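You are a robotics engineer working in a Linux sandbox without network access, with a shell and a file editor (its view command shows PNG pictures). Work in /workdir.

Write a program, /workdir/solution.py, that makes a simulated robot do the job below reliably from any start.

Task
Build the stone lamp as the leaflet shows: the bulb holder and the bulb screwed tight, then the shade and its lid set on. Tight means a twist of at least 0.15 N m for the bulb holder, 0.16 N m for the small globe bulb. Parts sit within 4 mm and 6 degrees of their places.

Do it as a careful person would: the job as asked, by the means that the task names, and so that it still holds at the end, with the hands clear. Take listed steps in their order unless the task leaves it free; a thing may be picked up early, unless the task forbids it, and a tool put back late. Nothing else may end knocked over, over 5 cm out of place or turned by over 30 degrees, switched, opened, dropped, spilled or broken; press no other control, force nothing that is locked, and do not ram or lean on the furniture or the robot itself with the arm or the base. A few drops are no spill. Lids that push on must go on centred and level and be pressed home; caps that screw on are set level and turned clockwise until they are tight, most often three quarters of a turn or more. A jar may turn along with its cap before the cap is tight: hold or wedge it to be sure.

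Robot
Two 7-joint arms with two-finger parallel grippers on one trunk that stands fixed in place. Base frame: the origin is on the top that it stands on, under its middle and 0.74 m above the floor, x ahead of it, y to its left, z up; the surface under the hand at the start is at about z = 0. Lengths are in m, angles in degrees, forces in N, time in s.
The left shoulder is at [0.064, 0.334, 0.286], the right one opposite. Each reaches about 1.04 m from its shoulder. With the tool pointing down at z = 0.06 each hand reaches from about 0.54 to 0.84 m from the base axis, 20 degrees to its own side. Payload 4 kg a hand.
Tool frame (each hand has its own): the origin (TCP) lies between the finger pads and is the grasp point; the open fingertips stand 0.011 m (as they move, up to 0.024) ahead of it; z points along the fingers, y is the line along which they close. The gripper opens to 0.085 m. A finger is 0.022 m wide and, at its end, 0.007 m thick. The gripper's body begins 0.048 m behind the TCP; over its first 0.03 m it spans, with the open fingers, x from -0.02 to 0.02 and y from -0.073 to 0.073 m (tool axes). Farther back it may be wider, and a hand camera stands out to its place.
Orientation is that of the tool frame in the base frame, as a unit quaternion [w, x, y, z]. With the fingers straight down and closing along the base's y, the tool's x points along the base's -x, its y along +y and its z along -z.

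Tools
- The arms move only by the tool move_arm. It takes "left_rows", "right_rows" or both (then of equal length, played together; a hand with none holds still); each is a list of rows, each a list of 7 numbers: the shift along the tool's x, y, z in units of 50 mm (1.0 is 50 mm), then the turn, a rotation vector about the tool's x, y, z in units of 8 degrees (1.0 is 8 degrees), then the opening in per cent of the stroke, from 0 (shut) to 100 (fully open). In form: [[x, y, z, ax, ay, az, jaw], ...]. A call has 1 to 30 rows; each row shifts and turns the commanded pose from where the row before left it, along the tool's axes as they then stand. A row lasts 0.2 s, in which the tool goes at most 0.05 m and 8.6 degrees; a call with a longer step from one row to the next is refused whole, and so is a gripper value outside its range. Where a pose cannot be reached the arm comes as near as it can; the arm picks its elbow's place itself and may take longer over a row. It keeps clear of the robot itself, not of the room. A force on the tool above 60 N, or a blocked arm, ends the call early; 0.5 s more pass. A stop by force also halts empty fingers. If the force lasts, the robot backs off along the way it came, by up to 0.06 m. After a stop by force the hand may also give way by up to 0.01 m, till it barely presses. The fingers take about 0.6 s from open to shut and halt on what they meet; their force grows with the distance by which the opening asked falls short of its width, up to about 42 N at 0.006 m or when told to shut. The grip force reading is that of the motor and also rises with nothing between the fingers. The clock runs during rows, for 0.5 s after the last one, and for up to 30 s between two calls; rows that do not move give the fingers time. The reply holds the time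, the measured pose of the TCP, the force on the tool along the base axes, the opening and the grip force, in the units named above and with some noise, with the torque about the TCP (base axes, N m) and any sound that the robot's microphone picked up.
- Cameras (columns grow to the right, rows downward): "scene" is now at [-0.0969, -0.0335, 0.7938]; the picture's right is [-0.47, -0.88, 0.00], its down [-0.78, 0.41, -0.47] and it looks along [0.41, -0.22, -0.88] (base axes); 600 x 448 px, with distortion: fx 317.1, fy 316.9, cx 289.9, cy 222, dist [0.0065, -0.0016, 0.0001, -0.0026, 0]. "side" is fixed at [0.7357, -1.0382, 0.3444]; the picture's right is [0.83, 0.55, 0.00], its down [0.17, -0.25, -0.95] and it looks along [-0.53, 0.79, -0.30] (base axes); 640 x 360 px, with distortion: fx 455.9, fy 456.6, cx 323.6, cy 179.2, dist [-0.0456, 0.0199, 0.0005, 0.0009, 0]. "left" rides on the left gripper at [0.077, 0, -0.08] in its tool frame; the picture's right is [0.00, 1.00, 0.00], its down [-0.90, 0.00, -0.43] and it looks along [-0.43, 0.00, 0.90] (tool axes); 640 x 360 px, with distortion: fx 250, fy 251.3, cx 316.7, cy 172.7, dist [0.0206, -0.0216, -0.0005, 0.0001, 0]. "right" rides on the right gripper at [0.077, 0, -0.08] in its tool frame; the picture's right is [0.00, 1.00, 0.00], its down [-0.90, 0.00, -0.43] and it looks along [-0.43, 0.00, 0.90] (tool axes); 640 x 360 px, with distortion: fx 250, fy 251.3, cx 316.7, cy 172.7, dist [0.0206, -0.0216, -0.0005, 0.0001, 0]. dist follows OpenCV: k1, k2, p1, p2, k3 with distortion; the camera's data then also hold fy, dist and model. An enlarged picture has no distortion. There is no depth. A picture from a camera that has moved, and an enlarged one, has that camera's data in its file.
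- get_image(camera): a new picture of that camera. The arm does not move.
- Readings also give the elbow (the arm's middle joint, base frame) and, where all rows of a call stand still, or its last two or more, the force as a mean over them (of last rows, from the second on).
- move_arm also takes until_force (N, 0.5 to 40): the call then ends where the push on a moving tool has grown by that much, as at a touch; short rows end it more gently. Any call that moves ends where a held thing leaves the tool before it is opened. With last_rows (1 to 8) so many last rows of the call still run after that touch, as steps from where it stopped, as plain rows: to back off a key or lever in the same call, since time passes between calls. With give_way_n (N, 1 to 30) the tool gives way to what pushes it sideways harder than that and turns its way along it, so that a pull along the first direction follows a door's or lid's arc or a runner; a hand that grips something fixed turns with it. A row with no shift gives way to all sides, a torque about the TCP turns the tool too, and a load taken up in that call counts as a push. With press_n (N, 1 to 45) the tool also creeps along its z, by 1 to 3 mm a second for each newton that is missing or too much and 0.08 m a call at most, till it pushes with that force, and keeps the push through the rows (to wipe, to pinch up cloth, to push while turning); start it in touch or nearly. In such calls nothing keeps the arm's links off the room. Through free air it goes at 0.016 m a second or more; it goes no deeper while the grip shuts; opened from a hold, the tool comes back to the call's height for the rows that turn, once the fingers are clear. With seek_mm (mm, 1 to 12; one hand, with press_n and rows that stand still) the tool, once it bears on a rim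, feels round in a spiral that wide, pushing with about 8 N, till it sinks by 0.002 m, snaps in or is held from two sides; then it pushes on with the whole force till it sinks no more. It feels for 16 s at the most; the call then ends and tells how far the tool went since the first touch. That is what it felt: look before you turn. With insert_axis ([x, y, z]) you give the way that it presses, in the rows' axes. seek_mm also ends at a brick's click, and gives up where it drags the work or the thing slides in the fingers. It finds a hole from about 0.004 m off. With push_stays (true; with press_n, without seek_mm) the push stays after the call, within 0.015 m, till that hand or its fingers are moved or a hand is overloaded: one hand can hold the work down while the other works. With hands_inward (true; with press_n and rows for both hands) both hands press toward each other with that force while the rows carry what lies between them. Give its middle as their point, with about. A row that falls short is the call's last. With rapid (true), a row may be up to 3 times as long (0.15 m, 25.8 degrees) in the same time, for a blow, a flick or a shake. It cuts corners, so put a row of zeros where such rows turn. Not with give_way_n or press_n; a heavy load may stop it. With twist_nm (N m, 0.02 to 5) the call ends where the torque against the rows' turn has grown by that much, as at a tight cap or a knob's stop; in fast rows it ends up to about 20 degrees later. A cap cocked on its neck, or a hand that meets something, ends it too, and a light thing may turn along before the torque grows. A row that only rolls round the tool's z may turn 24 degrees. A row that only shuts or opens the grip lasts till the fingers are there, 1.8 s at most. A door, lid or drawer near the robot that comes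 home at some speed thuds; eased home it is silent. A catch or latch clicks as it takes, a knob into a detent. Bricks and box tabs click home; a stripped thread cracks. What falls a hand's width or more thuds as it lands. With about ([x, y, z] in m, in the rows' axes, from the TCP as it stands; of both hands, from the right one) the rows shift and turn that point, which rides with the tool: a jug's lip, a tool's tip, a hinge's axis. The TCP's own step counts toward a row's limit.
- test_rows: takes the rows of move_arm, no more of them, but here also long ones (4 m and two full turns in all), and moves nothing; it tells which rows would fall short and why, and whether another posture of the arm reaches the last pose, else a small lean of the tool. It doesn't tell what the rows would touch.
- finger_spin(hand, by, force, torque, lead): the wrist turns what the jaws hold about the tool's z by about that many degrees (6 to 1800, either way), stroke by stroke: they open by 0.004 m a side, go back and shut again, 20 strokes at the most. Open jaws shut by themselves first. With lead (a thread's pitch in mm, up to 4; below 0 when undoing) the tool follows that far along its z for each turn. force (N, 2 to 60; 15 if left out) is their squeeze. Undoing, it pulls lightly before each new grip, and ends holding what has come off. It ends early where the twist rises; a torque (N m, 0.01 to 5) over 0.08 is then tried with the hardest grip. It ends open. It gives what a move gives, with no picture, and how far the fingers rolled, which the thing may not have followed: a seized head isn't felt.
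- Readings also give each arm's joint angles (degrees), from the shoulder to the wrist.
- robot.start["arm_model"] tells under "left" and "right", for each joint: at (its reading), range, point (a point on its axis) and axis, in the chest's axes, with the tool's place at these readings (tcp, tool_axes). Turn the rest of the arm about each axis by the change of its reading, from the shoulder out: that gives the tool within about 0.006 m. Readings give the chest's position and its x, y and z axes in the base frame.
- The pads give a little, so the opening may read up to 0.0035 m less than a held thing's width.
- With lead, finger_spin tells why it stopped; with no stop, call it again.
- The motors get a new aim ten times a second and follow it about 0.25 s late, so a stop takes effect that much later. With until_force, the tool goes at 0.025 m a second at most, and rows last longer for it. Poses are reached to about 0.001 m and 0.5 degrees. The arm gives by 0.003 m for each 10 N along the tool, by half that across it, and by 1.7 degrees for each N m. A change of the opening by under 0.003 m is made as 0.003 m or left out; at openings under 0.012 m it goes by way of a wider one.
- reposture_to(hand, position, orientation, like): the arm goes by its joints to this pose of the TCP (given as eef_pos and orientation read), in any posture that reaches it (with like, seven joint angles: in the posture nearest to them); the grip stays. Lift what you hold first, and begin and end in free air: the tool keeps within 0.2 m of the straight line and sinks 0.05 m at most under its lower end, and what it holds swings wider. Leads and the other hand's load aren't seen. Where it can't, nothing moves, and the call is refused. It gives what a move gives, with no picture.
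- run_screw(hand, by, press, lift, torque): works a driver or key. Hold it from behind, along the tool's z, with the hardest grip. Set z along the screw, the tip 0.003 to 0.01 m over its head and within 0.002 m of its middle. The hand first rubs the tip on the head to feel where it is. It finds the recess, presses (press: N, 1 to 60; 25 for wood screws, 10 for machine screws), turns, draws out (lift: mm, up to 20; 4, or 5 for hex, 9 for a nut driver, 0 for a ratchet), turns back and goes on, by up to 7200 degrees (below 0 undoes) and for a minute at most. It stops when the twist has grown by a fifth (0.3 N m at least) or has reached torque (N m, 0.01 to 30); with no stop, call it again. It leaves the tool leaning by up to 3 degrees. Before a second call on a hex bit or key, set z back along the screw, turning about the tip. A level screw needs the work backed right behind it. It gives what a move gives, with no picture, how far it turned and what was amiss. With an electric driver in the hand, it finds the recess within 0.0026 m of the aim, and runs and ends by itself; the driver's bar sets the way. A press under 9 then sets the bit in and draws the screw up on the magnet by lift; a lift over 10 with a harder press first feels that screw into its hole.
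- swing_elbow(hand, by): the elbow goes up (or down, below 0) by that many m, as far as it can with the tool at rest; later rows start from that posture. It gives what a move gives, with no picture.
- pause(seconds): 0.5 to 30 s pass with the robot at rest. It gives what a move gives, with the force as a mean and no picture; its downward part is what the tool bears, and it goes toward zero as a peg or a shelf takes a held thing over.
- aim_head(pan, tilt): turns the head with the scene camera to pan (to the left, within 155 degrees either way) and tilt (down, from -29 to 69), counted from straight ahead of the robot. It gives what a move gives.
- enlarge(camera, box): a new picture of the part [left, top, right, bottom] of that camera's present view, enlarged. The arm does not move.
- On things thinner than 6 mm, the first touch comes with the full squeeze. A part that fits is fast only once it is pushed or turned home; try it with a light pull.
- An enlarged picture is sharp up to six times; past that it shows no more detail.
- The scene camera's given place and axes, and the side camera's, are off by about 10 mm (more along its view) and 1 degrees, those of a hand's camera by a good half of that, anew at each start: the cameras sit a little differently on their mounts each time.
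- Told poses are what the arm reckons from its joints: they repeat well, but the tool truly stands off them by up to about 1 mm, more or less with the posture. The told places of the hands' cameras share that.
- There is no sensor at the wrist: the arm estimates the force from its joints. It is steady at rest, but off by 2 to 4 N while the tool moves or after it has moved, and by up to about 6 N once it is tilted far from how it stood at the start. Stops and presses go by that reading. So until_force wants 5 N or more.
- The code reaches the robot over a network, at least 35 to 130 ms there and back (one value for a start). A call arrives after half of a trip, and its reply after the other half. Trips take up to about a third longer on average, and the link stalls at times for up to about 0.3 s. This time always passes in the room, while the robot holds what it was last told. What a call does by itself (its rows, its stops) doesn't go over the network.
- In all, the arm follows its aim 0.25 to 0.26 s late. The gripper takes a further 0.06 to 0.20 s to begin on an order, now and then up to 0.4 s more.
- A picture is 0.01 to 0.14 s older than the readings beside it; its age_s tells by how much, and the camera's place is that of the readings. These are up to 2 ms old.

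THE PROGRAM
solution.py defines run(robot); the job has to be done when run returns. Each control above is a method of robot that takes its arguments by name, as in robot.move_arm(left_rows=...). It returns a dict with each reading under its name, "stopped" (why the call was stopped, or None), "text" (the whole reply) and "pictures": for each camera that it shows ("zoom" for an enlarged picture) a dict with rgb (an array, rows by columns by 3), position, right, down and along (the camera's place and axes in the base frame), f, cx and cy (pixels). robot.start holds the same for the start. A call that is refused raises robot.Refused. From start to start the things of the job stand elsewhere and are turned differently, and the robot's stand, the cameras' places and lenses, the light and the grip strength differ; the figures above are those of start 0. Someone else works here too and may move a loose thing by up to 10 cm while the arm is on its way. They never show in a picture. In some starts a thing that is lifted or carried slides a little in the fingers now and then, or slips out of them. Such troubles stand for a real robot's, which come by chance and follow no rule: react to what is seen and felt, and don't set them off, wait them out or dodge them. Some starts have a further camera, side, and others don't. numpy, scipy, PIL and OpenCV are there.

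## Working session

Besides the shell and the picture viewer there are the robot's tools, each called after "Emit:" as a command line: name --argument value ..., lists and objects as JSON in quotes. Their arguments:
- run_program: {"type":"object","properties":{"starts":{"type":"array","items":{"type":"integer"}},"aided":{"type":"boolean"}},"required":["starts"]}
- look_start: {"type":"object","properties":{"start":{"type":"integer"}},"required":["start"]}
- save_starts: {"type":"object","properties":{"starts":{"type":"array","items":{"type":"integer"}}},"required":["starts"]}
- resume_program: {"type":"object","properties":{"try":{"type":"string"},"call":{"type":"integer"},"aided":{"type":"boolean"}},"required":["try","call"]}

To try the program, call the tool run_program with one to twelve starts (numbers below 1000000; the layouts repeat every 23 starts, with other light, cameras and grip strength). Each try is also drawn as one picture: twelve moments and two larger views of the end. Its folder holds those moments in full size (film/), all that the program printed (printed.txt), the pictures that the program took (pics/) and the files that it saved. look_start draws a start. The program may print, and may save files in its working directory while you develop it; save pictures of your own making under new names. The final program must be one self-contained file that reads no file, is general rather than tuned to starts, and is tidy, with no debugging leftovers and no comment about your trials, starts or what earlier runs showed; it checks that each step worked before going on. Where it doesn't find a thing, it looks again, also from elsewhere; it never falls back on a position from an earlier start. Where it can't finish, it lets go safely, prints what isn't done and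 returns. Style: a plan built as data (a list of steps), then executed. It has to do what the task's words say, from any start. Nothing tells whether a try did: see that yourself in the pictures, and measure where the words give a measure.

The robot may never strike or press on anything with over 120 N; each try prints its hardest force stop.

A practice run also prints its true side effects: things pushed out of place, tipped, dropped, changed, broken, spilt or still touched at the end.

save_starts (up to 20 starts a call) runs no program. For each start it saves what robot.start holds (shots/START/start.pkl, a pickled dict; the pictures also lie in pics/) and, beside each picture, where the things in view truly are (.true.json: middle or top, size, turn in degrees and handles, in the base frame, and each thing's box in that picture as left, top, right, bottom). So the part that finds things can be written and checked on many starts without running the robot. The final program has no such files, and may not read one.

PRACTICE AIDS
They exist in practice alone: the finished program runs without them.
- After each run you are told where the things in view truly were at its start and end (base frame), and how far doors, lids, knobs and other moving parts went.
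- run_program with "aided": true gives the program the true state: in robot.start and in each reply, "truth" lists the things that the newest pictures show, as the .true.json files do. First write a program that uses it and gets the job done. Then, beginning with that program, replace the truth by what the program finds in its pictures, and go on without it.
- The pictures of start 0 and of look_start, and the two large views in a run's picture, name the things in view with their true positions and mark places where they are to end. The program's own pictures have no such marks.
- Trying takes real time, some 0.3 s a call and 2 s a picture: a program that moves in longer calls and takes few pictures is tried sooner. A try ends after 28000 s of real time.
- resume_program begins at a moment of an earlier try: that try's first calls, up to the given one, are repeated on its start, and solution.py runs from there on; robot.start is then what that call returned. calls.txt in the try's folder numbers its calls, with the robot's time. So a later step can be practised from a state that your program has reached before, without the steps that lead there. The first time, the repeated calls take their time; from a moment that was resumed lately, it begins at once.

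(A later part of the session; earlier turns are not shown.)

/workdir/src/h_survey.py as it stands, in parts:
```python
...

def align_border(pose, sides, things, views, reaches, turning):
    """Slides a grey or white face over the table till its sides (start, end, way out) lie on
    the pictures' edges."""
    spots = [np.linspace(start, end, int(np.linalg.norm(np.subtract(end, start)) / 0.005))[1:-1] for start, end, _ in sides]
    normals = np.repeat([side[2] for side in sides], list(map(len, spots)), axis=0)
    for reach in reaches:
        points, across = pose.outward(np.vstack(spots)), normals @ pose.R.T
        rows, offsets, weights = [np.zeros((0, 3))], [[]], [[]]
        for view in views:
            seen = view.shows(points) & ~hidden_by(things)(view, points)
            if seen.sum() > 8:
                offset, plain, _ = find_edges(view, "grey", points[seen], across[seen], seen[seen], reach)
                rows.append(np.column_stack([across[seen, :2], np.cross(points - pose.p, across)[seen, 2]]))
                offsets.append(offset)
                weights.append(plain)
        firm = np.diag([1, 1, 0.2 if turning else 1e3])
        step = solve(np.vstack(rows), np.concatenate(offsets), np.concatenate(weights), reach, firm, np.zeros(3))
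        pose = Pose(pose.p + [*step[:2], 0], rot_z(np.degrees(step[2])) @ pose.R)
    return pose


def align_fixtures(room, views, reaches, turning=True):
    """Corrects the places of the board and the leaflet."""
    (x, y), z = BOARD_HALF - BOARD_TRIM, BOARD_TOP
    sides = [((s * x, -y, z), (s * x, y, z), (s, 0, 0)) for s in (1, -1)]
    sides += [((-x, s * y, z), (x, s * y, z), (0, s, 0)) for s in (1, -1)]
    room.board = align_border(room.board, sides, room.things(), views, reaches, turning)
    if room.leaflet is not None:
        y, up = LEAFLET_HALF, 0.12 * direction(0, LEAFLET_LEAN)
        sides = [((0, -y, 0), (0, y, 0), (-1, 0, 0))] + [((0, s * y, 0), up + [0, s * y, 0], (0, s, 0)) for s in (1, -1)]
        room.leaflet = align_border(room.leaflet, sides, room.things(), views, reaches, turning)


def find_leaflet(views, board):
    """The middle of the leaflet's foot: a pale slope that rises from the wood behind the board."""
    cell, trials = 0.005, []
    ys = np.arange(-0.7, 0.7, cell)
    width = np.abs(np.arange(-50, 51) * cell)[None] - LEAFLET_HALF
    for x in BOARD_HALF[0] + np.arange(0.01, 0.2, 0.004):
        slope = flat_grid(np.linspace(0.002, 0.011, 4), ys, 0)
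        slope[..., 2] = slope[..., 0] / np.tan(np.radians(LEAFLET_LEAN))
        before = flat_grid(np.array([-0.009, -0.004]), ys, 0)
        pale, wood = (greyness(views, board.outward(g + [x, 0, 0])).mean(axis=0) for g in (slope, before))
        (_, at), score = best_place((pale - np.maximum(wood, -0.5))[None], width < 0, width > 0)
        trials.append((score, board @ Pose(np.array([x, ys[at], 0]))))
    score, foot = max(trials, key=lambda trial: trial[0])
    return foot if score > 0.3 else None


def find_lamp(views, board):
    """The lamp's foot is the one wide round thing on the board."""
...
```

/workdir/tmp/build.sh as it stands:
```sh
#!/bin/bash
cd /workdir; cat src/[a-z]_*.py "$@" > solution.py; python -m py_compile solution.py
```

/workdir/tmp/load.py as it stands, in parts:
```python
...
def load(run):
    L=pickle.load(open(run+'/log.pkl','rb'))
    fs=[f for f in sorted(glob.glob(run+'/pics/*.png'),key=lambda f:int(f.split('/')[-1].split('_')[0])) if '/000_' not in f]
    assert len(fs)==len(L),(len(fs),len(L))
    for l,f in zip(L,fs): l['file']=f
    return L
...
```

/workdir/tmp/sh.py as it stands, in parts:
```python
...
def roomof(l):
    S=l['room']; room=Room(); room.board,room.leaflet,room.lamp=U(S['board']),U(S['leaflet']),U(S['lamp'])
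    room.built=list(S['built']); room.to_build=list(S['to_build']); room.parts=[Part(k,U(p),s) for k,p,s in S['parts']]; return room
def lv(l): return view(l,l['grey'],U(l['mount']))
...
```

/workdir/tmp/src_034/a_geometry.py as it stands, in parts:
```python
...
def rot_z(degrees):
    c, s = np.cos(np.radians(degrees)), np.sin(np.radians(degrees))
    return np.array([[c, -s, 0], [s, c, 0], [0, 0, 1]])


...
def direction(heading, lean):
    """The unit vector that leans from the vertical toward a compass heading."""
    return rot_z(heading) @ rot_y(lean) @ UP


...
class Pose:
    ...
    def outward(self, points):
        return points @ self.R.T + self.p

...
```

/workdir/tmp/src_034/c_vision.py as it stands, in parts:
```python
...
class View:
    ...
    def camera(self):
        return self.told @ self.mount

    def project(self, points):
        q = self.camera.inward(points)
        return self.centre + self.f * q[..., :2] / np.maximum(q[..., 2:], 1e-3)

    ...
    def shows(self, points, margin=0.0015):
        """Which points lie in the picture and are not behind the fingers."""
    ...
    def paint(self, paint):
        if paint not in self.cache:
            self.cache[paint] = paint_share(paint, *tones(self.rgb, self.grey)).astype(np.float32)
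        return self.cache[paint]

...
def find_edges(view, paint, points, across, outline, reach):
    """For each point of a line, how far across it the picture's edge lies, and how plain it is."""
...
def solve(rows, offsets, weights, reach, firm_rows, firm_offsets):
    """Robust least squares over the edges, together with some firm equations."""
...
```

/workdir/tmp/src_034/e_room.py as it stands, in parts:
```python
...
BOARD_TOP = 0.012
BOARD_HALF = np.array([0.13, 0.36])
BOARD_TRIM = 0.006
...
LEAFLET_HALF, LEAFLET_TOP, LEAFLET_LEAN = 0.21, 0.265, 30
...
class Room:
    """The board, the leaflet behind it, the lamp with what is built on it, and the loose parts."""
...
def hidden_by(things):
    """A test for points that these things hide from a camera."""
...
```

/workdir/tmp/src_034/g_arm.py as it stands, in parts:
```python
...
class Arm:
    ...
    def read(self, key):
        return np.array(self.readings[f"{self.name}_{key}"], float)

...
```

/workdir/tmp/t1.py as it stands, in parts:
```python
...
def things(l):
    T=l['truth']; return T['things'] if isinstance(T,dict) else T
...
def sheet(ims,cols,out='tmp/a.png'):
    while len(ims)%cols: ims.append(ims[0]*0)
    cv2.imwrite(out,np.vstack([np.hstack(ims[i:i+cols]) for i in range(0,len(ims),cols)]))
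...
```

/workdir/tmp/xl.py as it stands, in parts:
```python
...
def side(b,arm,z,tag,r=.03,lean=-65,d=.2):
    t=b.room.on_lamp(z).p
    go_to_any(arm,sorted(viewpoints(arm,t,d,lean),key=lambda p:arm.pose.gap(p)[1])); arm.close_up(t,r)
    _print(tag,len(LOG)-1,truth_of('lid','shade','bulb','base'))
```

```bash
cd /workdir && cat src/k_job.py
```

```text
# ----------------------------------------------------------------------------- the job

STACK = ("green stone", "spacer", "red stone", "spacer", "blue stone", "spacer", "yellow stone", "spacer",
         "purple stone", "spacer", "white stone")
STACK_SEATS = 0.0295 + np.cumsum([0] + [0.009 if kind == "spacer" else 0.013 for kind in STACK[:-1]])
PLAN = [Put(kind, ROD.height, float(seat), lean=32, ring=True) for kind, seat in zip(STACK, STACK_SEATS)] + [
    Put("holder", entry=ROD.height, seat=0.156),
    Screw("holder", pitch=0.001, seat=0.1523),
    Put("bulb", entry=0.1885, seat=0.179, lean=-45),
    Screw("bulb", pitch=0.0023, seat=0.172),
    Put("shade", entry=0.163, seat=0.155),
    Put("lid", entry=0.2333, seat=0.2303),
]
ATTEMPTS = 7
SEATED, ASKEW, ABSENT = "seated", "askew", "not on the lamp"
PLAIN_LAMP, FAINT_LAMP = 0.24, 0.12
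TOUCH = 7.0
HOLD_DOWN = 15.0
TIGHT_TWIST, STOP_TWIST = 0.25, 0.36


class Builder:
    def __init__(self, robot):
        self.robot, self.room, readings = robot, Room(), dict(robot.start)
        self.room.to_build = [step.kind for step in PLAN if isinstance(step, Put)]
        self.arms = [Arm(robot, readings, self.room, name) for name in ("left", "right")]
        self.arms[0].other, self.arms[1].other = self.arms[::-1]
        self.busy = self.arms[0]

    def use(self, arm):
        """Clears the way for this arm."""
        arm.other.park()
        if arm.is_twisted():
            arm.straighten()
        self.busy = arm
        return arm

    # getting to know the table

    def spread(self, x, y, apart, height):
        """Puts both hands side by side, high over the table."""
        goals = {arm: Pose(np.array([x, y + arm.side * apart, height]), downward(0)) for arm in self.arms}
        for arm in sorted(self.arms, key=lambda arm: -arm.other.pose.gap(goals[arm])[0]):
            arm.travel(goals[arm])

    def find_workplace(self):
        room = self.room
        for arm in self.arms:
            arm.follow(arm.pose.raised(max(0, 0.4 - arm.pose.p[2])))
        for place in ((0.42, 0, 0.25, 0.45), (0.36, 0, 0.2, 0.5), (0.48, 0, 0.3, 0.42)):
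            self.spread(*place)
            views = [arm.view() for arm in self.arms]
            try:
                room.board = find_board(views)
                for arm, view in zip(self.arms, views):
                    arm.grey = view.grey = board_grey(view, room.board)
                room.lamp = find_lamp(views, room.board)
            except Trouble as trouble:
                print(f"Looking again: {trouble}.")
                continue
            room.leaflet = None
            align_fixtures(room, views, (0.012, 0.008, 0.005))
            room.leaflet = find_leaflet(views, room.board)
            return
        raise Trouble("the board with the lamp base is not to be found")

    def survey(self):
        room = self.room
        self.find_workplace()
        for arm in self.arms:
            if not calibrate(self.use(arm)):
                print(f"Looking again: the {arm.name} camera's views of the lamp do not agree.")
                arm.mount = Pose(np.zeros(3))
                self.find_workplace()
                if not calibrate(self.use(arm)):
                    raise Trouble(f"the {arm.name} camera's views of the lamp do not agree")
        self.spread(room.board.p[0] + 0.09, room.board.p[1], 0.22, 0.38)
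        align_fixtures(room, [arm.view() for arm in self.arms], (0.02, 0.012, 0.008, 0.005, 0.003))
        for arm in self.arms:
            scan(arm)

    def search(self, kind, count=1):
        """Looks over the table, from one place after another, till so many parts of this kind are
        known; tells whether they are."""
        room = self.room
        spots = [(0, -0.25), (0, 0.25), (0, 0), (-0.15, -0.45), (-0.15, 0.45), (0.15, -0.5), (0.15, 0.5), (-0.2, 0)]
        spots.sort(key=lambda spot: np.linalg.norm(room.board.outward(np.append(spot, 0)) - self.busy.pose.p))
        for heading, spot in product((0, 120, 240), spots):
            if len(room.loose(kind)) >= count:
                break
            target = room.board.outward(np.append(spot, 0))
            for arm in sorted(self.arms, key=lambda arm: np.linalg.norm(arm.shoulder - target)):
                poses = sorted(viewpoints(arm, target, 0.38, 10), key=lambda pose: -pose.R[:, 0] @ direction(heading, 90))
                if poses and go_to_any(self.use(arm), poses):
                    scan(arm)
                    break
        return len(room.loose(kind)) >= count

    # taking a part

    def choose(self, step, shunned):
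        """The pick to go for: of like parts, the one with the most space round it is tried first."""
        room, picks = self.room, []
        if not self.search(step.kind):
            raise Lost(f"the {step.kind} is nowhere to be seen")
        for part in sorted(room.loose(step.kind), key=lambda part: -room.thing_distance(part.middle[None], room.things(but=part))[0]):
            picks += filter(None, [plan_pick(self.arms, part, step, shunned)])
            if picks and picks[-1].cost < 3:
                break
        if not picks:
            room.parts = [part for part in room.parts if part.kind != step.kind]
            raise Trouble(f"no hand can get at the {step.kind}")
        return min(picks, key=lambda pick: pick.cost)

    def aim(self, step, shunned):
        """Hovers over a part, looks at it from there, and returns a pick that starts from there."""
        room, pick = self.room, self.choose(step, shunned)
        for _ in range(6):
            arm = self.use(pick.arm)
            shunned.append(pick)
            arm.jaws = pick.opening
            arm.travel(pick.hover)
            shunned.pop()
            align_fixtures(room, [scan(arm)], (0.005, 0.003), turning=False)
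            part = examine(arm, step.kind, pick.part.middle) if pick.part in room.parts else None
            if pick.part in room.parts and part is None:
                room.parts.remove(pick.part)
                scan(arm)
            pick = plan_pick([arm], part, step, shunned) if part and part.kind == step.kind else None
            if pick is None or pick.cost > 3:
                pick = self.choose(step, shunned)
            if pick.part is part and pick.arm is arm and arm.is_at(pick.hover, 0.04, 35):
                return pick
        raise Trouble(f"the {step.kind} is not where it was seen")

    def close_on(self, arm, kind, held):
        arm.set_jaws(0)
        if not -0.0045 < arm.opening - 2 * SHAPES[kind].band[0] < 0.002:
            raise Trouble(f"the jaws closed to {1000 * arm.opening:.0f} mm, which is not the {kind}'s width")
        arm.held = Part(kind, held)

    def fetch(self, step, shunned):
        pick = self.aim(step, shunned)
        arm = pick.arm
        shunned.append(pick)
        arm.jaws = pick.opening
        near = pick.tool.toward(pick.hover, 0.6)
        arm.follow(near, step=0.02)
        arm.settle(near)
        self.room.parts.remove(pick.part)
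        if arm.follow(pick.tool, step=0.005, until_force=TOUCH) and not arm.is_at(pick.tool, 0.001):
            raise Trouble(f"the fingers met something on the way to the {step.kind}")
        arm.settle(pick.tool)
        self.close_on(arm, step.kind, pick.held)
        arm.follow(arm.pose.raised(HOVER), step=0.02)
        shunned.pop()
        return arm

    # bringing it on

    def check_grip(self, arm):
        """Measures how the part now sits between the fingers; tells whether it was plain to see."""
        held, tool = arm.held, arm.pose
        view = arm.close_up(held.shape.middle(tool @ held.pose), held.shape.size / 2 + 0.008)
        place = fit_in_hand(held.shape, tool @ held.pose, view)
        plain = agreement(held.shape, place, view) > (0.13 if held.kind == "bulb" else 0.2)
        if plain:
            held.pose = tool.inverse() @ place
        return plain

    def sight_lamp(self, arm):
        """Corrects the lamp's place from here and tells how well it fits. A view from the side
        tells too little of how far away it is, and leaves that as it was."""
        room, before, trials = self.room, self.room.lamp, []
        in_hand = [(arm.held.shape, arm.pose @ arm.held.pose)] if arm.held else []
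        top = np.append(room.lamp.p[:2], room.lamp_top() - 0.015)
        shape, pose = room.lamp_pieces()[-1]
        above = pose.p[2] + shape.height - 0.03 if room.built else 0.001
        view = arm.close_up(top, 0.04)
        for coarse in ((), (0.008, 0.005)):
            score = align_lamp(room, [view], coarse + (0.003, 0.002, 0.0012, 0.001), in_hand, above)
            trials.append((score - 0.02 * len(coarse), room.lamp.p - before.p))
            room.lamp = before
        score, shift = max(trials, key=lambda trial: trial[0])
        away = unit((top - view.camera.p) * [1, 1, 0])
        if score > FAINT_LAMP:
            room.lamp = before.shifted(shift - away * (shift @ away) * ramp(angle_between(view.camera.p - top, UP), 50, 65))
        return score

    def relocate_lamp(self, arm):
        """Looks down on the lamp; if it is not where it was, finds it anew from higher up."""
        room = self.room

        def look_down(distance, swing):
            poses = viewpoints(arm, np.append(room.lamp.p[:2], room.lamp_top()), distance, -10)
            wrist = arm.joints()[6] + swing
            go_to_any(arm, sorted(poses, key=lambda pose: abs(arm.solve(pose)[6] - wrist)))

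        for enough, swing in ((PLAIN_LAMP, 0), (PLAIN_LAMP, 70), (FAINT_LAMP, -140)):
            look_down(0.22, swing)
            if self.sight_lamp(arm) > enough:
                return
            look_down(0.32, 0)
            views = [arm.view()]
            room.lamp = find_lamp(views, room.board)
            align_lamp(room, views, (0.012, 0.008, 0.005, 0.003))
        raise Trouble("the lamp is not to be made out")

    def line_up(self, arm, step):
        """Brings the held part beside the lamp's top and measures both; returns roll and release height."""
        room, enough, swing = self.room, PLAIN_LAMP, 0
        if arm.held.pose.axis[0] < -0.35:
            self.relocate_lamp(arm)
        for _ in range(6):
            planned = arm.held.pose
            cost, roll, release = plan_entry(arm, step, planned, near=arm.joints()[6] + swing)
            if cost == np.inf:
                raise Trouble(f"the {arm.name} hand cannot bring the {step.kind} on as it holds it")
            arm.travel(lookout(room, step, roll, planned))
            swing = 0 if self.check_grip(arm) else np.copysign(100, -arm.joints()[6])
            if swing:
                continue
            if self.sight_lamp(arm) < enough:
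                self.relocate_lamp(arm)
                enough = FAINT_LAMP
            elif planned.gap(arm.held.pose)[0] < 0.003 and planned.gap(arm.held.pose)[1] < 5:
                return roll, release
        raise Trouble(f"the {step.kind} in the fingers and the lamp are not plain to see")

    def lower(self, arm, step, roll, release):
        """Lowers the held part, feeling its way where it bears early; tells whether the lamp has it."""
        room, held = self.room, arm.held

        def height():
            return (arm.pose @ held.pose).p[2] - room.lamp.p[2]

        def centred():
            return np.linalg.norm(((arm.pose @ held.pose).p - room.lamp.p)[:2]) < 0.0075

        def lower_to(z):
            return arm.follow(arm.pose.raised(z - height()), step=0.004, until_force=TOUCH)

        def feel_in():
            arm.play([np.zeros(6)] * 10, press_n=8, seek_mm=4, insert_axis=(arm.pose.R.T @ -UP).tolist())

        above = tool_pose(room.on_lamp(room.lamp_top() - room.lamp.p[2] + 0.006), roll, held.pose)
        arm.follow(above.raised(0.016), above, step=0.02)
        arm.settle(above)
        if step.ring:
            for _ in range(3):
                if not centred() or not lower_to(release + 0.001) or height() < max(release + 0.006, step.entry - 0.03):
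                    break
                feel_in()
            return centred() and height() < step.entry - 0.012
        lower_to(step.seat - 0.006)
        for short in (0.0012, 0.0025, 0.0025):
            if centred() and height() > step.seat + short:
                feel_in()
        return centred() and -0.005 < height() - step.seat < 0.004

    def bring_on(self, arm, step):
        for _ in range(3):
            if self.lower(arm, step, *self.line_up(arm, step)):
                arm.follow(arm.pose.raised(0 if step.ring else 0.001))
                self.room.build(step.kind, step.seat)
                self.let_go(arm)
                return
            self.rise(arm)
            self.relocate_lamp(arm)
        raise Trouble(f"the {step.kind} does not go on")

    def let_go(self, arm):
        """Opens the fingers a little and lifts them clear of the lamp or the table."""
        arm.held = None
        arm.set_jaws(max(arm.opening, 0.01) + 0.011)
        self.rise(arm)

    def rise(self, arm):
        points = arm.pose.outward(arm.balls()[:, :3])
        by_lamp = np.hypot(*(points - self.room.lamp.p)[:, :2].T).min() < 0.035
        top = self.room.lamp_top() + 0.04 if by_lamp else 0.1
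        arm.follow(arm.pose.raised(max(0.02, top - points[:, 2].min())), step=0.02)

    def free_hand(self, arm):
        """After a mishap: sets down what the hand still holds, and takes it up into free air."""
        for tool in islice(plan_rests(arm), 4) if arm.held else ():
            with suppress(Trouble):
                self.rise(arm)
                arm.travel(tool.raised(HOVER))
                break
        with suppress(Trouble):
            if arm.held is not None:
                depth = arm.held.shape.lowest(arm.pose @ arm.held.pose) + 0.005
                arm.follow(arm.pose.raised(-depth), step=0.005, until_force=TOUCH)
                self.room.note(Part(arm.held.kind, arm.pose @ arm.held.pose))
        self.let_go(arm)

    def inspect(self):
        """Looks at the lamp from the side and tells whether its last part is seated, askew or absent."""
        arm, (*below, (shape, place)) = self.busy, self.room.lamp_pieces()
        verdict, ring = ABSENT, self.room.built[-1][0] in STACK
        target, hidden = shape.middle(place), hidden_by(below)
        for lean, swing in ((-20, 0), (-30, 50)) if ring else ((-50, 0), (-40, 50), (-20, -50)):
            poses = [pose for distance in (0.21, 0.27) for pose in viewpoints(arm, target, distance, lean)]
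            wrist = arm.joints()[6] + swing
            if not go_to_any(arm, sorted(poses, key=lambda pose: abs(arm.solve(pose)[6] - wrist) // 20)):
                continue
            view = arm.close_up(target, shape.size / 2 + 0.012)
            starts = [(place, FINE), (place, COARSE[1:] + FINE)] + [(place.raised(0.007), COARSE + FINE)] * (not ring)
            pose = max((fit(shape, start, view, reaches, hidden=hidden) for start, reaches in starts),
                       key=lambda pose: merit(shape, pose, view, hidden))
            if merit(shape, pose, view, hidden) > 0.13:
                off = np.linalg.norm(np.cross(shape.middle(pose) - target, unit(target - view.camera.p)))
                if off < 0.0033 and (ring or pose.tilt < 4.5):
                    return SEATED
                verdict = ASKEW
        return verdict

    def gone_astray(self):
        """Looks for the lamp's last part on the table; if it is there, it counts as loose again."""
        room, kind = self.room, self.room.built[-1][0]
        room.to_build.insert(0, kind)
        if self.search(kind, room.to_build.count(kind)):
            room.built.pop()
            return True
        room.to_build.remove(kind)
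        return False

    def lift_off(self, step):
        """Takes a part that sits askew off the lamp again."""
        room = self.room
        arm = self.grip_from_above(step.kind, 0.024, 0.004)
        self.close_on(arm, step.kind, Pose(arm.pose.inward(room.on_lamp(step.seat + 0.004).p), downward(0).T))
        room.to_build.insert(0, room.built.pop()[0])
        self.rise(arm)
        return arm

    def put(self, step):
        room, shunned, below = self.room, [], len(self.room.built)
        for _ in range(ATTEMPTS):
            taken = felt_on = False
            try:
                arm = self.lift_off(step) if len(room.built) > below else self.fetch(step, shunned)
                taken = True
                self.bring_on(arm, step)
                felt_on = True
            except Lost:
                raise
            except Trouble as trouble:
                print(f"Trying again to {step}: {trouble}.")
                self.free_hand(self.busy)
                scan(self.busy)
                if taken and len(room.built) == below and room.missing(step.kind) > 0:
                    room.build(step.kind, step.seat)
            if len(room.built) == below:
                continue
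            verdict = self.inspect()
            if verdict is ABSENT or verdict is ASKEW and step.ring:
                if not self.gone_astray():
                    if felt_on or verdict is ASKEW:
                        return
                    raise Lost(f"the {step.kind} is nowhere to be seen")
            if verdict is SEATED:
                return
            print(f"Trying again to {step}: it is {verdict}.")
        raise Trouble("it did not work in several attempts")

    # screwing

    def grip_from_above(self, kind, spare=0.014, higher=0.0):
        """Takes the lamp's topmost part with the tool on its axis and the wrist at mid-travel."""
        room, shape = self.room, SHAPES[kind]
        height = room.built[-1][1] + higher + shape.band[1] - 0.002 + fingertip(2 * shape.band[0])
        options = []
        for arm, heading in product(self.arms, ROLLS):
            tool = Pose(room.on_lamp(height).p, downward(heading))
            cost = strain(arm, [tool, tool.raised(HOVER)]) + 0.002 * abs(arm.solve(tool)[6]) + 0.1 * (arm is not self.busy)
            options.append((cost, arm, tool))
        cost, arm, tool = min(options, key=lambda option: option[0])
        if cost == np.inf:
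            raise Trouble(f"no hand gets straight over the {kind}")
        self.use(arm).jaws = min(2 * shape.band[0] + spare, STROKE)
        for enough in (PLAIN_LAMP, FAINT_LAMP):
            arm.travel(Pose(room.on_lamp(height + HOVER).p, tool.R))
            if self.sight_lamp(arm) > enough:
                break
            self.relocate_lamp(arm)
        arm.travel(Pose(room.on_lamp(height + HOVER).p, tool.R))
        tool = Pose(room.on_lamp(height).p, tool.R)
        arm.settle(tool.raised(0.035))
        if arm.follow(tool, step=0.005, until_force=TOUCH) and not arm.is_at(tool, 0.002):
            raise Trouble(f"the fingers met something on the way to the {kind}")
        arm.settle(tool)
        return arm

    def stroke(self, arm, **options):
        """Turns clockwise by a few small steps; returns the mean twist after them."""
        twists = []
        for _ in range(6):
            arm.play([[0, 0, 0, 0, 0, 0.3]], **options)
            twists.append(arm.read("torque")[2])
        return float(np.mean(twists[1:]))

    def pinch_up(self, arm, kind):
        """Turns on in short strokes, pressing the lamp down so that it does not turn along, till
        the part meets its stop and the fingers slip on it; tells whether it is tight."""
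        start, width, twists = arm.pose, 2 * SHAPES[kind].band[0], []
        arm.jaws = width + 0.01
        idle = np.mean([self.stroke(arm) for _ in range(2)])
        while len(twists) < 2 or len(twists) < 14 and min(twists[-2:]) < STOP_TWIST:
            arm.settle(Pose(start.p, arm.pose.R))
            arm.settle(start)
            arm.set_jaws(0)
            if abs(arm.opening - width) > 0.005:
                raise Trouble(f"the {kind} is not between the fingers")
            arm.play([np.zeros(6)] * 4, press_n=HOLD_DOWN, push_stays=True)
            twists.append(self.stroke(arm, press_n=HOLD_DOWN, push_stays=True) - idle)
            arm.set_jaws(width + 0.01)
        return np.mean(twists[-2:]) >= TIGHT_TWIST

    def turn_home(self, step):
        """Spins the topmost part down and pinches it up; tells whether it ended tight."""
        arm, tight = self.grip_from_above(step.kind), False
        for _ in range(5):
            reply = arm.call("finger_spin", hand=arm.name, by=720, force=20, torque=TIGHT_TWIST, lead=1000 * step.pitch)
            tight = bool(reply["stopped"]) and self.pinch_up(arm, step.kind)
            if tight:
                break
        arm.jaws = arm.opening
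        self.rise(arm)
        return tight

    def screw(self, step):
        room, put = self.room, PLAN[PLAN.index(step) - 1]
        for _ in range(4):
            try:
                tight = self.turn_home(step)
            except Trouble as trouble:
                print(f"Trying again to {step}: {trouble}.")
                self.free_hand(self.busy)
                tight = False
            room.built[-1] = step.kind, step.seat if tight else put.seat
            self.relocate_lamp(self.busy)
            verdict = self.inspect()
            if tight and verdict is SEATED:
                return
            print(f"Trying again to {step}: it is not {'down on its seat' if tight else 'tight'}.")
            room.built[-1] = put.kind, put.seat
            if verdict is ABSENT and self.gone_astray():
                self.put(put)
        raise Trouble("it did not work in several attempts")

    def withdraw(self):
        """Leaves both hands empty and away from the lamp."""
        for arm in sorted(self.arms, key=lambda arm: arm is not self.busy):
            try:
                if arm.held is not None:
                    self.free_hand(arm)
                if self.room.lamp is not None:
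                    arm.park()
            except (Trouble, self.robot.Refused) as trouble:
                print(f"The {arm.name} hand stays where it is: {trouble}.")


def run(robot):
    builder = Builder(robot)
    actions = {Put: builder.put, Screw: builder.screw}
    remaining = list(PLAN)
    try:
        builder.survey()
        while remaining:
            actions[type(remaining[0])](remaining[0])
            print(f"Done: {remaining.pop(0)}.")
    except (Trouble, robot.Refused) as trouble:
        print(f"Stopped: {trouble}. Not done: {'; '.join(map(str, remaining))}.")
    finally:
        builder.withdraw()
```

```bash
cd /workdir && cat tmp/t42.py; echo ------; cat tmp/t43.py; echo -----; cat tmp/sh.py; cat tmp/dev.py
```

```text
exec(open('tmp/sh.py').read().split("if __name__")[0])
import glob,multiprocessing as mp
def one(r):
    L=load(r); T=[t for l in L for t in things(l) or [] if 'leaflet' in t['name']]; r0=roomof(L[5])
    V=[view(l,L[5+[l2['cam'] for l2 in L[5:]].index(l['cam'])]['grey']) for l in L[:2]]
    room=Room(); room.board=r0.board; room.lamp=find_lamp(V,room.board); room.leaflet=find_leaflet(V,room.board); c=np.array(T[0]['centre'][:2])-[.0965,0]
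    f=lambda: f" {np.round((room.leaflet.p[:2]-c)*1e3).astype(int).tolist()}"
    o=r[5:]+f" lamp {np.round((room.lamp.p-roomof(L[2]).lamp.p)[:2]*1e3)}"+f()
    S=[i for i,l in enumerate(L) if l['by'][0]=='survey']; room.lamp=roomof(L[S[0]]).lamp
    align_fixtures(room,[lv(L[i]) for i in S],(0.02, 0.012, 0.008, 0.005, 0.003)); o+=f()+f" yaw {np.degrees(room.leaflet.R[1,0]):.1f} board {np.round(room.board.p[:2]*1e3,1)} |"
    E=[]
    for l in L:
        if l['by'][:2]==['scan','aim']:
            q=roomof(l); room.parts,room.built=q.parts,q.built; align_fixtures(room,[lv(l)],(.005,.003),False); E.append((room.leaflet.p[:2]-c)*1e3)
    return o+f" {np.min(E,0).round(1)} {np.max(E,0).round(1)}"
with mp.Pool(2) as P:
    for o in P.map(one,sorted(glob.glob('runs/03[24]_start*'))): print(o)
------
exec(open('tmp/sh.py').read().split("if __name__")[0])
ims=[]
for r,c,yaw,I in (('034_start12',(.5305,.37),0,None),('034_start22',(.5305,.37),0,None),('034_start17',(.4345,.27),-1,'s')):
    L=load('runs/'+r); P=Pose(np.array([*c,0]),rot_z(yaw)); corner=P.outward(np.array([0,-.21,0]))
    I=[i for i,l in enumerate(L) if l['by'][0]=='survey'] if I else sorted([i for i,l in enumerate(L) if l['by'][:2]==['scan','aim'] and lv(l).shows(corner+[0,0,.03])],key=lambda i:np.linalg.norm(lv(L[i]).camera.p-corner))[:2]
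    for i in I:
        v=lv(L[i]); im=cv2.resize(np.clip(v.rgb[...,::-1],0,255).astype('u1'),None,fx=3,fy=3)
        pts=np.vstack([np.linspace([0,-.21,0],[0,.21,0],43),np.linspace([0,-.21,0],[.153,-.21,.265],31),np.linspace([0,.21,0],[.153,.21,.265],31)])
        for q in v.project(P.outward(pts)): cv2.circle(im,tuple(np.clip(q*3+1,-9999,9999).astype(int).tolist()),3,(0,0,255),-1)
        u,w=(v.project(corner)*3).astype(int); u=np.clip(u,320,1600); w=np.clip(w-60,200,880); ims.append(im[w-200:w+200,u-320:u+320]); print(r,i,v.camera.p.round(2))
sheet(ims,3)
-----
exec(open('tmp/t1.py').read())
def roomof(l):
    S=l['room']; room=Room(); room.board,room.leaflet,room.lamp=U(S['board']),U(S['leaflet']),U(S['lamp'])
    room.built=list(S['built']); room.to_build=list(S['to_build']); room.parts=[Part(k,U(p),s) for k,p,s in S['parts']]; return room
def lv(l): return view(l,l['grey'],U(l['mount']))
def armof(l,room):
    arms=[Arm(None,l['st'],room,n) for n in ('left','right')]; arms[0].other,arms[1].other=arms[::-1]
    a=[a for a in arms if a.name==l['cam']][0]; a.mount=U(l['mount']); a.grey=l['grey']; return a
if __name__=='__main__':
    L=load('runs/'+sys.argv[1]); ims=[]
    for i in sys.argv[3:]:
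        raw=i.endswith('r'); i=int(i.strip('r')); l=L[i]; v=lv(l); nx=L[min(i+1,len(L)-1)]; room=roomof(nx); im=np.clip(v.rgb[...,::-1]*1.2,0,255).astype('u1').copy()
        T=room.things()+([(SHAPES[nx['held'][0]],toolpose(l)@U(nx['held'][1]))] if nx['held'] and l['held'] else [])
        for s,p in ([] if raw else T):
            P,A,O=s.lines(p.inward(v.camera.p),s.radius/8); P=p.outward(P); k=v.shows(P)&~hidden_by([t for t in T if t[1] is not p or t[0] is not s])(v,P)
            for q,o in zip(v.project(P)[k],O[k]): cv2.circle(im,(int(round(q[0]*16)),int(round(q[1]*16))),16,((0,255,0) if o else (255,0,255)),-1,cv2.LINE_AA,4)
        cv2.putText(im,f"{i} {l['by'][0]} {l['tag']}",(4,16),0,.6,(0,255,255),1); ims.append(cv2.resize(im,None,fx=.75,fy=.75,interpolation=cv2.INTER_AREA))
    sheet(ims,int(sys.argv[2]))
import pickle, time, sys, traceback
LOG=[]; TRUTH={}; TAG=['']; DBG=open('dbg.txt','w')
def dbg(*a): print(*a,file=DBG,flush=True)
def _picture(self, box=(0,0,640,360)):
    r=self.robot.enlarge(camera=self.name, box=[float(v) for v in box]); p=r['pictures']['zoom']
    f=sys._getframe(); names=[]
    while f: names.append(f.f_code.co_name); f=f.f_back
    rm=self.room
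    LOG.append(dict(tag=TAG[0],by=[n for n in names[1:9] if n not in('view','close_up','w') and n[0]!='<'][:3],cam=self.name,box=box,pic={k:v for k,v in p.items() if k!='rgb'},truth=r.get('truth'),
        st={k:v for k,v in self.readings.items() if k.startswith(('left','right','t','chest')) and k not in('text','truth')},grey=self.grey,mount=(self.mount.p,self.mount.R),shape=p['rgb'].shape,
        room=_room(rm),held=self.held and (self.held.kind,_p(self.held.pose))))
    return p
Arm.picture=_picture
def _p(x): return None if x is None else (x.p,x.R)
def _room(r): return dict(board=_p(r.board),leaflet=_p(r.leaflet),lamp=_p(r.lamp),built=list(r.built),to_build=list(r.to_build),parts=[(p.kind,_p(p.pose),p.score) for p in r.parts])
def dump(b,name='state.pkl'):
    pickle.dump(dict(**_room(b.room),arms={a.name:dict(mount=_p(a.mount),grey=a.grey) for a in b.arms},readings={k:v for k,v in b.arms[0].readings.items() if k not in('pictures','truth')}),open(name,'wb'))
    pickle.dump(LOG,open('log.pkl','wb'))
def _wrap(owner,name,after):
    old=globals()[name] if owner is None else getattr(owner,name)
    def w(*a,**k):
        pre=after(None,a,k,None,True)
        r=old(*a,**k); after(r,a,k,pre,False); return r
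    if owner is None: globals()[name]=w
    else: setattr(owner,name,w)
def mm(v): return np.round(np.asarray(v)*1e3,1).tolist()
def _lean(h): return round(float(np.degrees(np.arctan2(h.axis[0],-h.axis[2]))),1)
NC=[0]
def _call(r,a,k,pre,first):
    if first: NC[0]+=1; return
    if r.get('stopped') or r.get('heard'): dbg('   !',a[0].name,a[1],[x for x in k if 'rows' not in x],r['t'],str(r.get('stopped'))[:70],r.get('heard') or '',mm(a[0].pose.p),r.get('fingers rolled') or '')
_wrap(Arm,'call',_call)
def _survey(r,a,k,pre,first):
    if not first: b=a[0]; dump(b,'survey.pkl'); dbg('survey',len(LOG),'missing',[k for k in SHAPES if b.room.missing(k)],' '.join(f"{p.kind[:3]}{p.score*100:.0f}" for p in b.room.parts))
_wrap(Builder,'survey',_survey)
def _end(r,a,k,pre,first):
    dump(a[0])
    if not first: _print('cpu',round(time.process_time()),'t',a[0].arms[0].readings['t'],'pics',len(LOG),'calls',NC[0],'built',len(a[0].room.built))
_wrap(Builder,'withdraw',_end)
def _aim(r,a,k,pre,first):
    if first: TAG[0]=f'{len(a[0].room.built)} {a[1].kind}'; return
    dbg(TAG[0],r.arm.name,'pic',len(LOG)-1,'at',mm(r.part.middle),'tilt',round(r.part.pose.tilt),'score',round(r.part.score,2),'lean',_lean(r.held),'slant',round(180-r.tool.tilt),'cost',round(r.cost,2),'slack',round(r.arm.slack(r.tool)),terr(r.part.kind,r.part.middle,3,r.part.pose))
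_wrap(Builder,'aim',_aim)
def _grip(r,a,k,pre,first):
    arm=a[1]
    if first: return arm.held.pose
    h=arm.held.pose; dbg('   grip pic',len(LOG)-1,'' if r else 'UNCLEAR','open',mm(arm.opening),'moved',mm(h.p-pre.p),'lean',_lean(h),terr(arm.held.kind,arm.held.shape.middle(arm.pose@h),3,arm.pose@h))
_wrap(Builder,'check_grip',_grip)
def _lg(r,a,k,pre,first):
    arm=a[1]
    if first and arm.held is not None: dbg('   release z',mm((arm.pose@arm.held.pose).p[2]-arm.room.lamp.p[2]),'F',arm.read('contact_force').round(1))
_wrap(Builder,'let_go',_lg)
def _insp(r,a,k,pre,first):
    if not first: dbg('   inspect pic',len(LOG)-1,r,INSP); INSP.clear()
INSP=[]
_wrap(Builder,'inspect',_insp)
def _merit(r,a,k,pre,first):
    if not first and sys._getframe(2).f_code.co_name=='inspect':
        L=sys._getframe(2).f_locals; d=a[0].middle(a[1])-L['target']; ray=unit(L['target']-a[2].camera.p)
        INSP.append(f"m{r:.2f} off{1e3*np.linalg.norm(np.cross(d,ray)):.1f} dz{1e3*(d-ray*(d@ray))[2]:.1f} tilt{a[1].tilt:.1f}")
_wrap(None,'merit',_merit)
def _tw(r,a,k,pre,first):
    if not first: DBG.write(f' {r:.2f}')
_wrap(Builder,'stroke',_tw)
def _sl(r,a,k,pre,first):
    if first: return a[0].room.lamp.p
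    dbg('   lamp pic',len(LOG)-1,'moved',mm((a[0].room.lamp.p-pre)[:2]),'score',round(r,2),terr('base',a[0].room.lamp.p,2))
_wrap(Builder,'sight_lamp',_sl)
def _lw(r,a,k,pre,first):
    if not first and not r: dbg('   NOT CAUGHT',mm((a[1].pose@a[1].held.pose).p-a[0].room.lamp.p))
_wrap(Builder,'lower',_lw)
def terr(kind,p,n=3,pose=None):
    T=LOG[-1]['truth']; T=T['things'] if isinstance(T,dict) else T
    key={'lid':'lid','shade':'lamp shade','bulb':'globe','base':'lamp base'}.get(kind,kind)
    T=[x for x in T or [] if key in x['name']]
    if not T: return ''
    x=min(T,key=lambda x:np.linalg.norm(np.array(x['centre'])-p))
    return f"err {mm((p-x['centre'])[:n])}"+('' if pose is None else f" tilt {pose.tilt:.0f}/{x.get('tilt')}")
_print=print
def print(*a,**k):
    if 'file' in k: return _print(*a,**k)
    dbg('##',len(LOG),*a)
    if not str(a[0]).startswith('Done'): _print(str(a[0])[:130])
```

View /workdir/tmp/a.png

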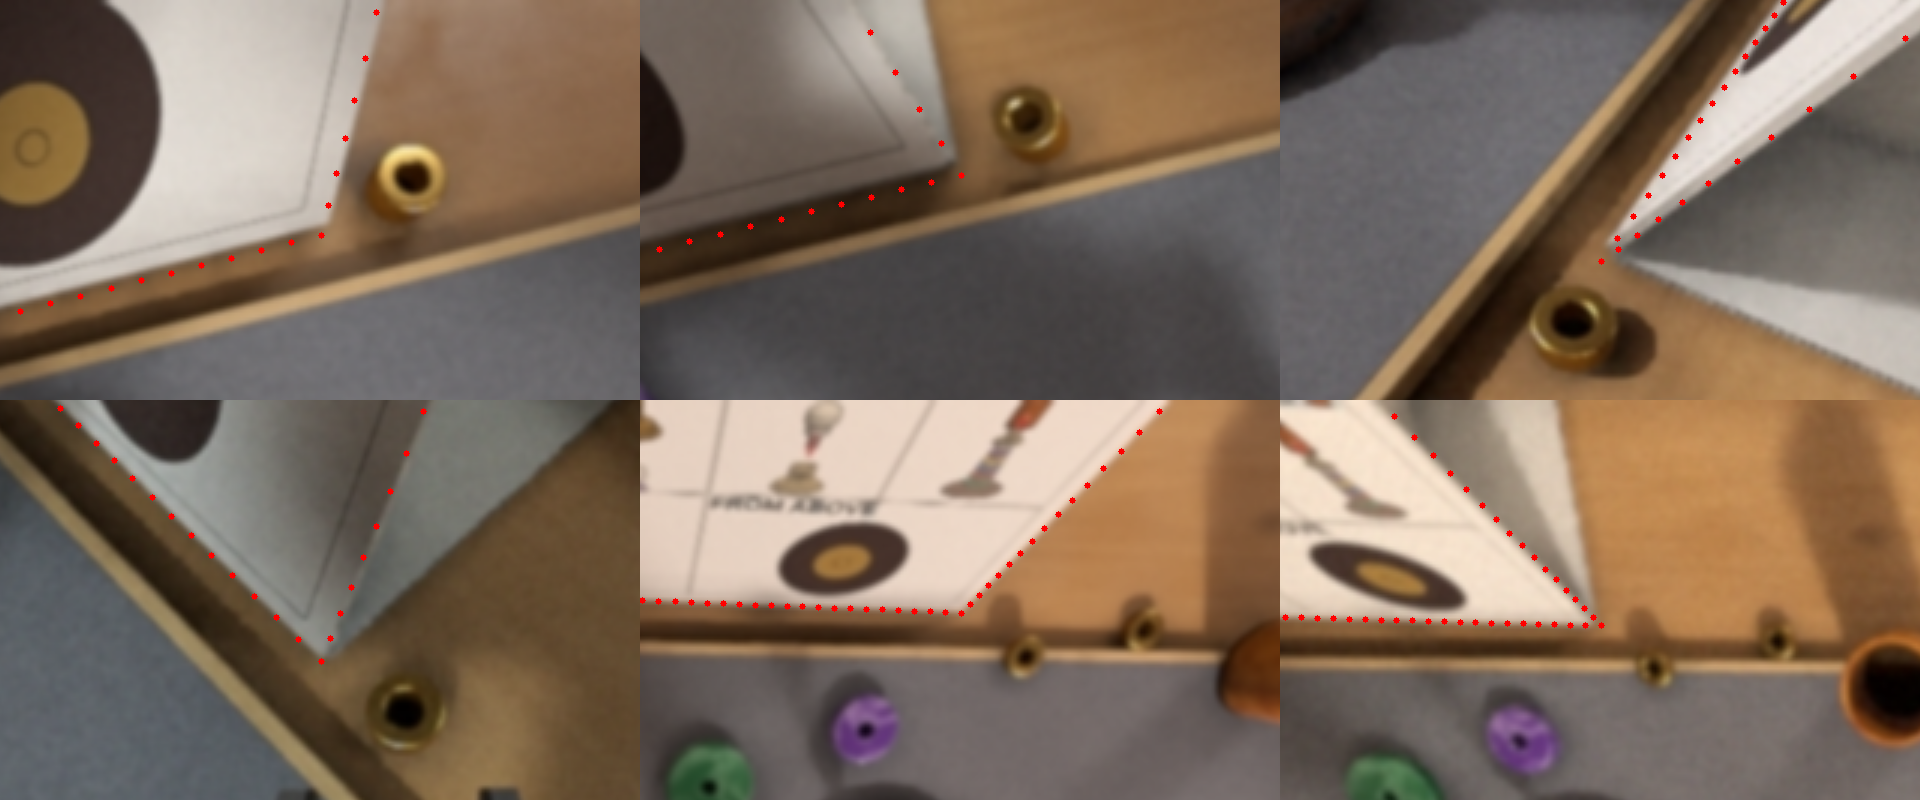

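```bash
cd /workdir && python3 - <<'E'
import re
p='src/h_survey.py'; s=open(p).read()
a=s.index('def align_border'); b=s.index('def find_leaflet')
new='''def align_border(pose, sides, things, views, reaches, turning):
    """Slides a grey or white face over the table till its sides lie on the pictures' edges. A side
    has a start, an end and a way out, and shows from outside (1), from inside (-1) or always (0)."""
    spots = [np.linspace(start, end, int(np.linalg.norm(np.subtract(end, start)) / 0.005))[1:-1] for start, end, *_ in sides]
    normals, facing = (np.repeat([side[k] for side in sides], list(map(len, spots)), axis=0) for k in (2, 3))
    for reach in reaches:
        points, across = pose.outward(np.vstack(spots)), normals @ pose.R.T
        rows, offsets, weights = [np.zeros((0, 3))], [[]], [[]]
        for view in views:
            seen = view.shows(points) & ~hidden_by(things)(view, points)
            seen &= facing * ((view.camera.p - points) * across).sum(axis=1) >= 0
            if seen.sum() > 8:
                offset, plain, _ = find_edges(view, "grey", points[seen], across[seen], seen[seen], reach)
                rows.append(np.column_stack([across[seen, :2], np.cross(points - pose.p, across)[seen, 2]]))
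                offsets.append(offset)
                weights.append(plain)
        firm = np.diag([1, 1, 0.2 if turning else 1e3])
        step = solve(np.vstack(rows), np.concatenate(offsets), np.concatenate(weights), reach, firm, np.zeros(3))
        pose = Pose(pose.p + [*step[:2], 0], rot_z(np.degrees(step[2])) @ pose.R)
    return pose


def align_fixtures(room, views, reaches, turning=True):
    """Corrects the places of the board and the leaflet, which is a tent with open ends."""
    (x, y), z = BOARD_HALF - BOARD_TRIM, BOARD_TOP
    sides = [((s * x, -y, z), (s * x, y, z), (s, 0, 0), 0) for s in (1, -1)]
    sides += [((-x, s * y, z), (x, s * y, z), (0, s, 0), 0) for s in (1, -1)]
    room.board = align_border(room.board, sides, room.things(), views, reaches, turning)
    if room.leaflet is not None:
        y, sides = LEAFLET_HALF, [((0, -LEAFLET_HALF, 0), (0, LEAFLET_HALF, 0), (-1, 0, 0), 0)]
        for s, (lean, facing) in product((1, -1), ((LEAFLET_LEAN, -1), (90, 1))):
            sides.append(((0, s * y, 0), 0.12 * direction(0, lean) + [0, s * y, 0], (0, s, 0), facing))
        room.leaflet = align_border(room.leaflet, sides, room.things(), views, reaches, turning)


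'''
s=s[:a]+new+s[b:]
open(p,'w').write(s)
E
tmp/build.sh tmp/dev.py; head -20 tmp/t1.py; time python3 tmp/t42.py
```

```text
import sys,time; sys.path.insert(0,'tmp')
from load import load,img
for f in ('a_geometry','b_shapes','c_vision','d_hand','e_room','f_find','g_arm','h_survey','i_scan','j_plan','k_job'): exec(open(f'src/{f}.py').read())
def things(l):
    T=l['truth']; return T['things'] if isinstance(T,dict) else T
def kind(n): return {'brass spacer':'spacer','bulb holder':'holder','small globe bulb':'bulb','amber lamp shade':'shade','brass shade lid':'lid','lamp base':'base'}.get(n,n.replace(' disc',''))
def toolpose(l):
    h=l['cam']; q=l['st'][h+'_orientation']; return Pose(np.array(l['st'][h+'_eef_pos']),Rotation.from_quat([*q[1:],q[0]]).as_matrix())
def view(l,grey,mount=None):
    p=dict(l['pic']); p['rgb']=img(l)[...,::-1]
    if l['cam']=='scene': return View(p,grey)
    return View(p,grey,mount,toolpose(l),l['st'][l['cam']+'_opening'])
def greyof(L,h):
    l=[l for l in L if l['tag']=='tile' and l['cam']==h]
    px=np.vstack([img(k)[::4,::4,::-1].reshape(-1,3) for k in l]).astype(float)
    lg=np.log(px+6); m=(np.abs(lg[:,0]-lg[:,2])<.2)&(px[:,1]>55)&(px[:,1]<150)
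    return np.median(px[m],0)
def draw(v,shape,pose,im=None,col=None):
    im=np.clip(v.rgb[...,::-1]*1.2,0,255).astype('u1').copy() if im is None else im
    P,A,O=shape.lines(pose.inward(v.camera.p),shape.radius/10); P=pose.outward(P); s=v.shows(P)
032_start16 lamp [ 0. -2.] [3, 6] [2, -1] yaw 0.4 board [ 282.9 -247.1] | [-0.5 -1.5] [5.1 0.8]
032_start17 lamp [-0.  2.] [-4, -13] [-4, 6] yaw -1.8 board [279.2  53. ] | [-6.3 -2.2] [1.3 3.3]
032_start3 lamp [-2. -2.] [6, -1] [0, -1] yaw 0.1 board [283.1  48.9] | [ 0.4 -1.4] [4.5 7.7]
032_start6 lamp [-1. -0.] [0, -6] [-2, 1] yaw -0.6 board [280.9  -1. ] | [-4.4 -5.8] [0.6 2. ]
032_start7 lamp [2. 1.] [-2, -2] [0, 0] yaw 0.1 board [ 280.9 -247.9] | [-0.1 -3.4] [3.1 1.3]
032_start8 lamp [1. 2.] [0, -5] [-1, -1] yaw 0.2 board [ 279.8 -249.2] | [ 0.2 -2. ] [3.  0.8]
034_start12 lamp [-1. -1.] [1, 8] [0, 1] yaw -0.1 board [380.4 148.5] | [ 2.1 -1.1] [4.3 2.4]
034_start15 lamp [-1. -3.] [0, 11] [-1, -1] yaw -0.1 board [281.8  50.6] | [ 0.5 -5.3] [3.7 0.1]
034_start17 lamp [-0.  2.] [-4, -23] [-1, -25] yaw -0.9 board [280.3  52.9] | [ -3.  -26.1] [  2.4 -25.4]
034_start19 lamp [-1. -1.] [8, 0] [1, 1] yaw -0.6 board [281.6 149.7] | [ 1.7 -2.9] [3.8 2.5]
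034_start22 lamp [ 0. -1.] [-1, 6] [0, 4] yaw -0.1 board [381.  153.7] | [-2.9 -2.1] [3.9 3.8]
034_start5 lamp [-1.  0.] [1, -5] [-1, -1] yaw 0.0 board [ 380.7 -248.8] | [ 0.7 -3.3] [2.9 2. ]
034_start7 lamp [2. 1.] [-2, -3] [-1, 0] yaw 0.2 board [ 280.7 -248.3] | [-0.5 -3.2] [1.8 1.2]
034_start9 lamp [-0.  1.] [6, 11] [0, 2] yaw -0.1 board [280.9 250.6] | [ 0.5 -3.1] [4.6 1.7]
real	0m7.108s
user	0m12.302s
sys	0m1.238s
```

```bash
cd /workdir && cat > tmp/t44.py <<'E'
exec(open('tmp/sh.py').read().split("if __name__")[0])
r='runs/034_start17'
L=load(r); r0=roomof(L[5])
V=[view(l,L[5+[l2['cam'] for l2 in L[5:]].index(l['cam'])]['grey']) for l in L[:2]]
room=Room(); room.board=r0.board; room.lamp=find_lamp(V,room.board); room.leaflet=find_leaflet(V,room.board)
S=[i for i,l in enumerate(L) if l['by'][0]=='survey']
ims=[]
for v in V+[lv(L[i]) for i in S]:
    im=np.clip(v.rgb[...,::-1],0,255).astype('u1').copy()
    g=(np.dstack([v.paint('grey')]*3)*255).astype('u1')
    pts=np.vstack([np.linspace([0,-.21,0],[0,.21,0],43),np.linspace([0,-.21,0],[.06,-.21,.104],11),np.linspace([0,.21,0],[.06,.21,.104],11)])
    for I in (im,g):
        for q in v.project(room.leaflet.outward(pts)): cv2.circle(I,tuple(np.clip(q,-9999,9999).astype(int).tolist()),1,(0,0,255),-1)
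    ims+=[im,g]
sheet(ims,2)
E
python3 tmp/t44.py
```

```text
(no output)
```

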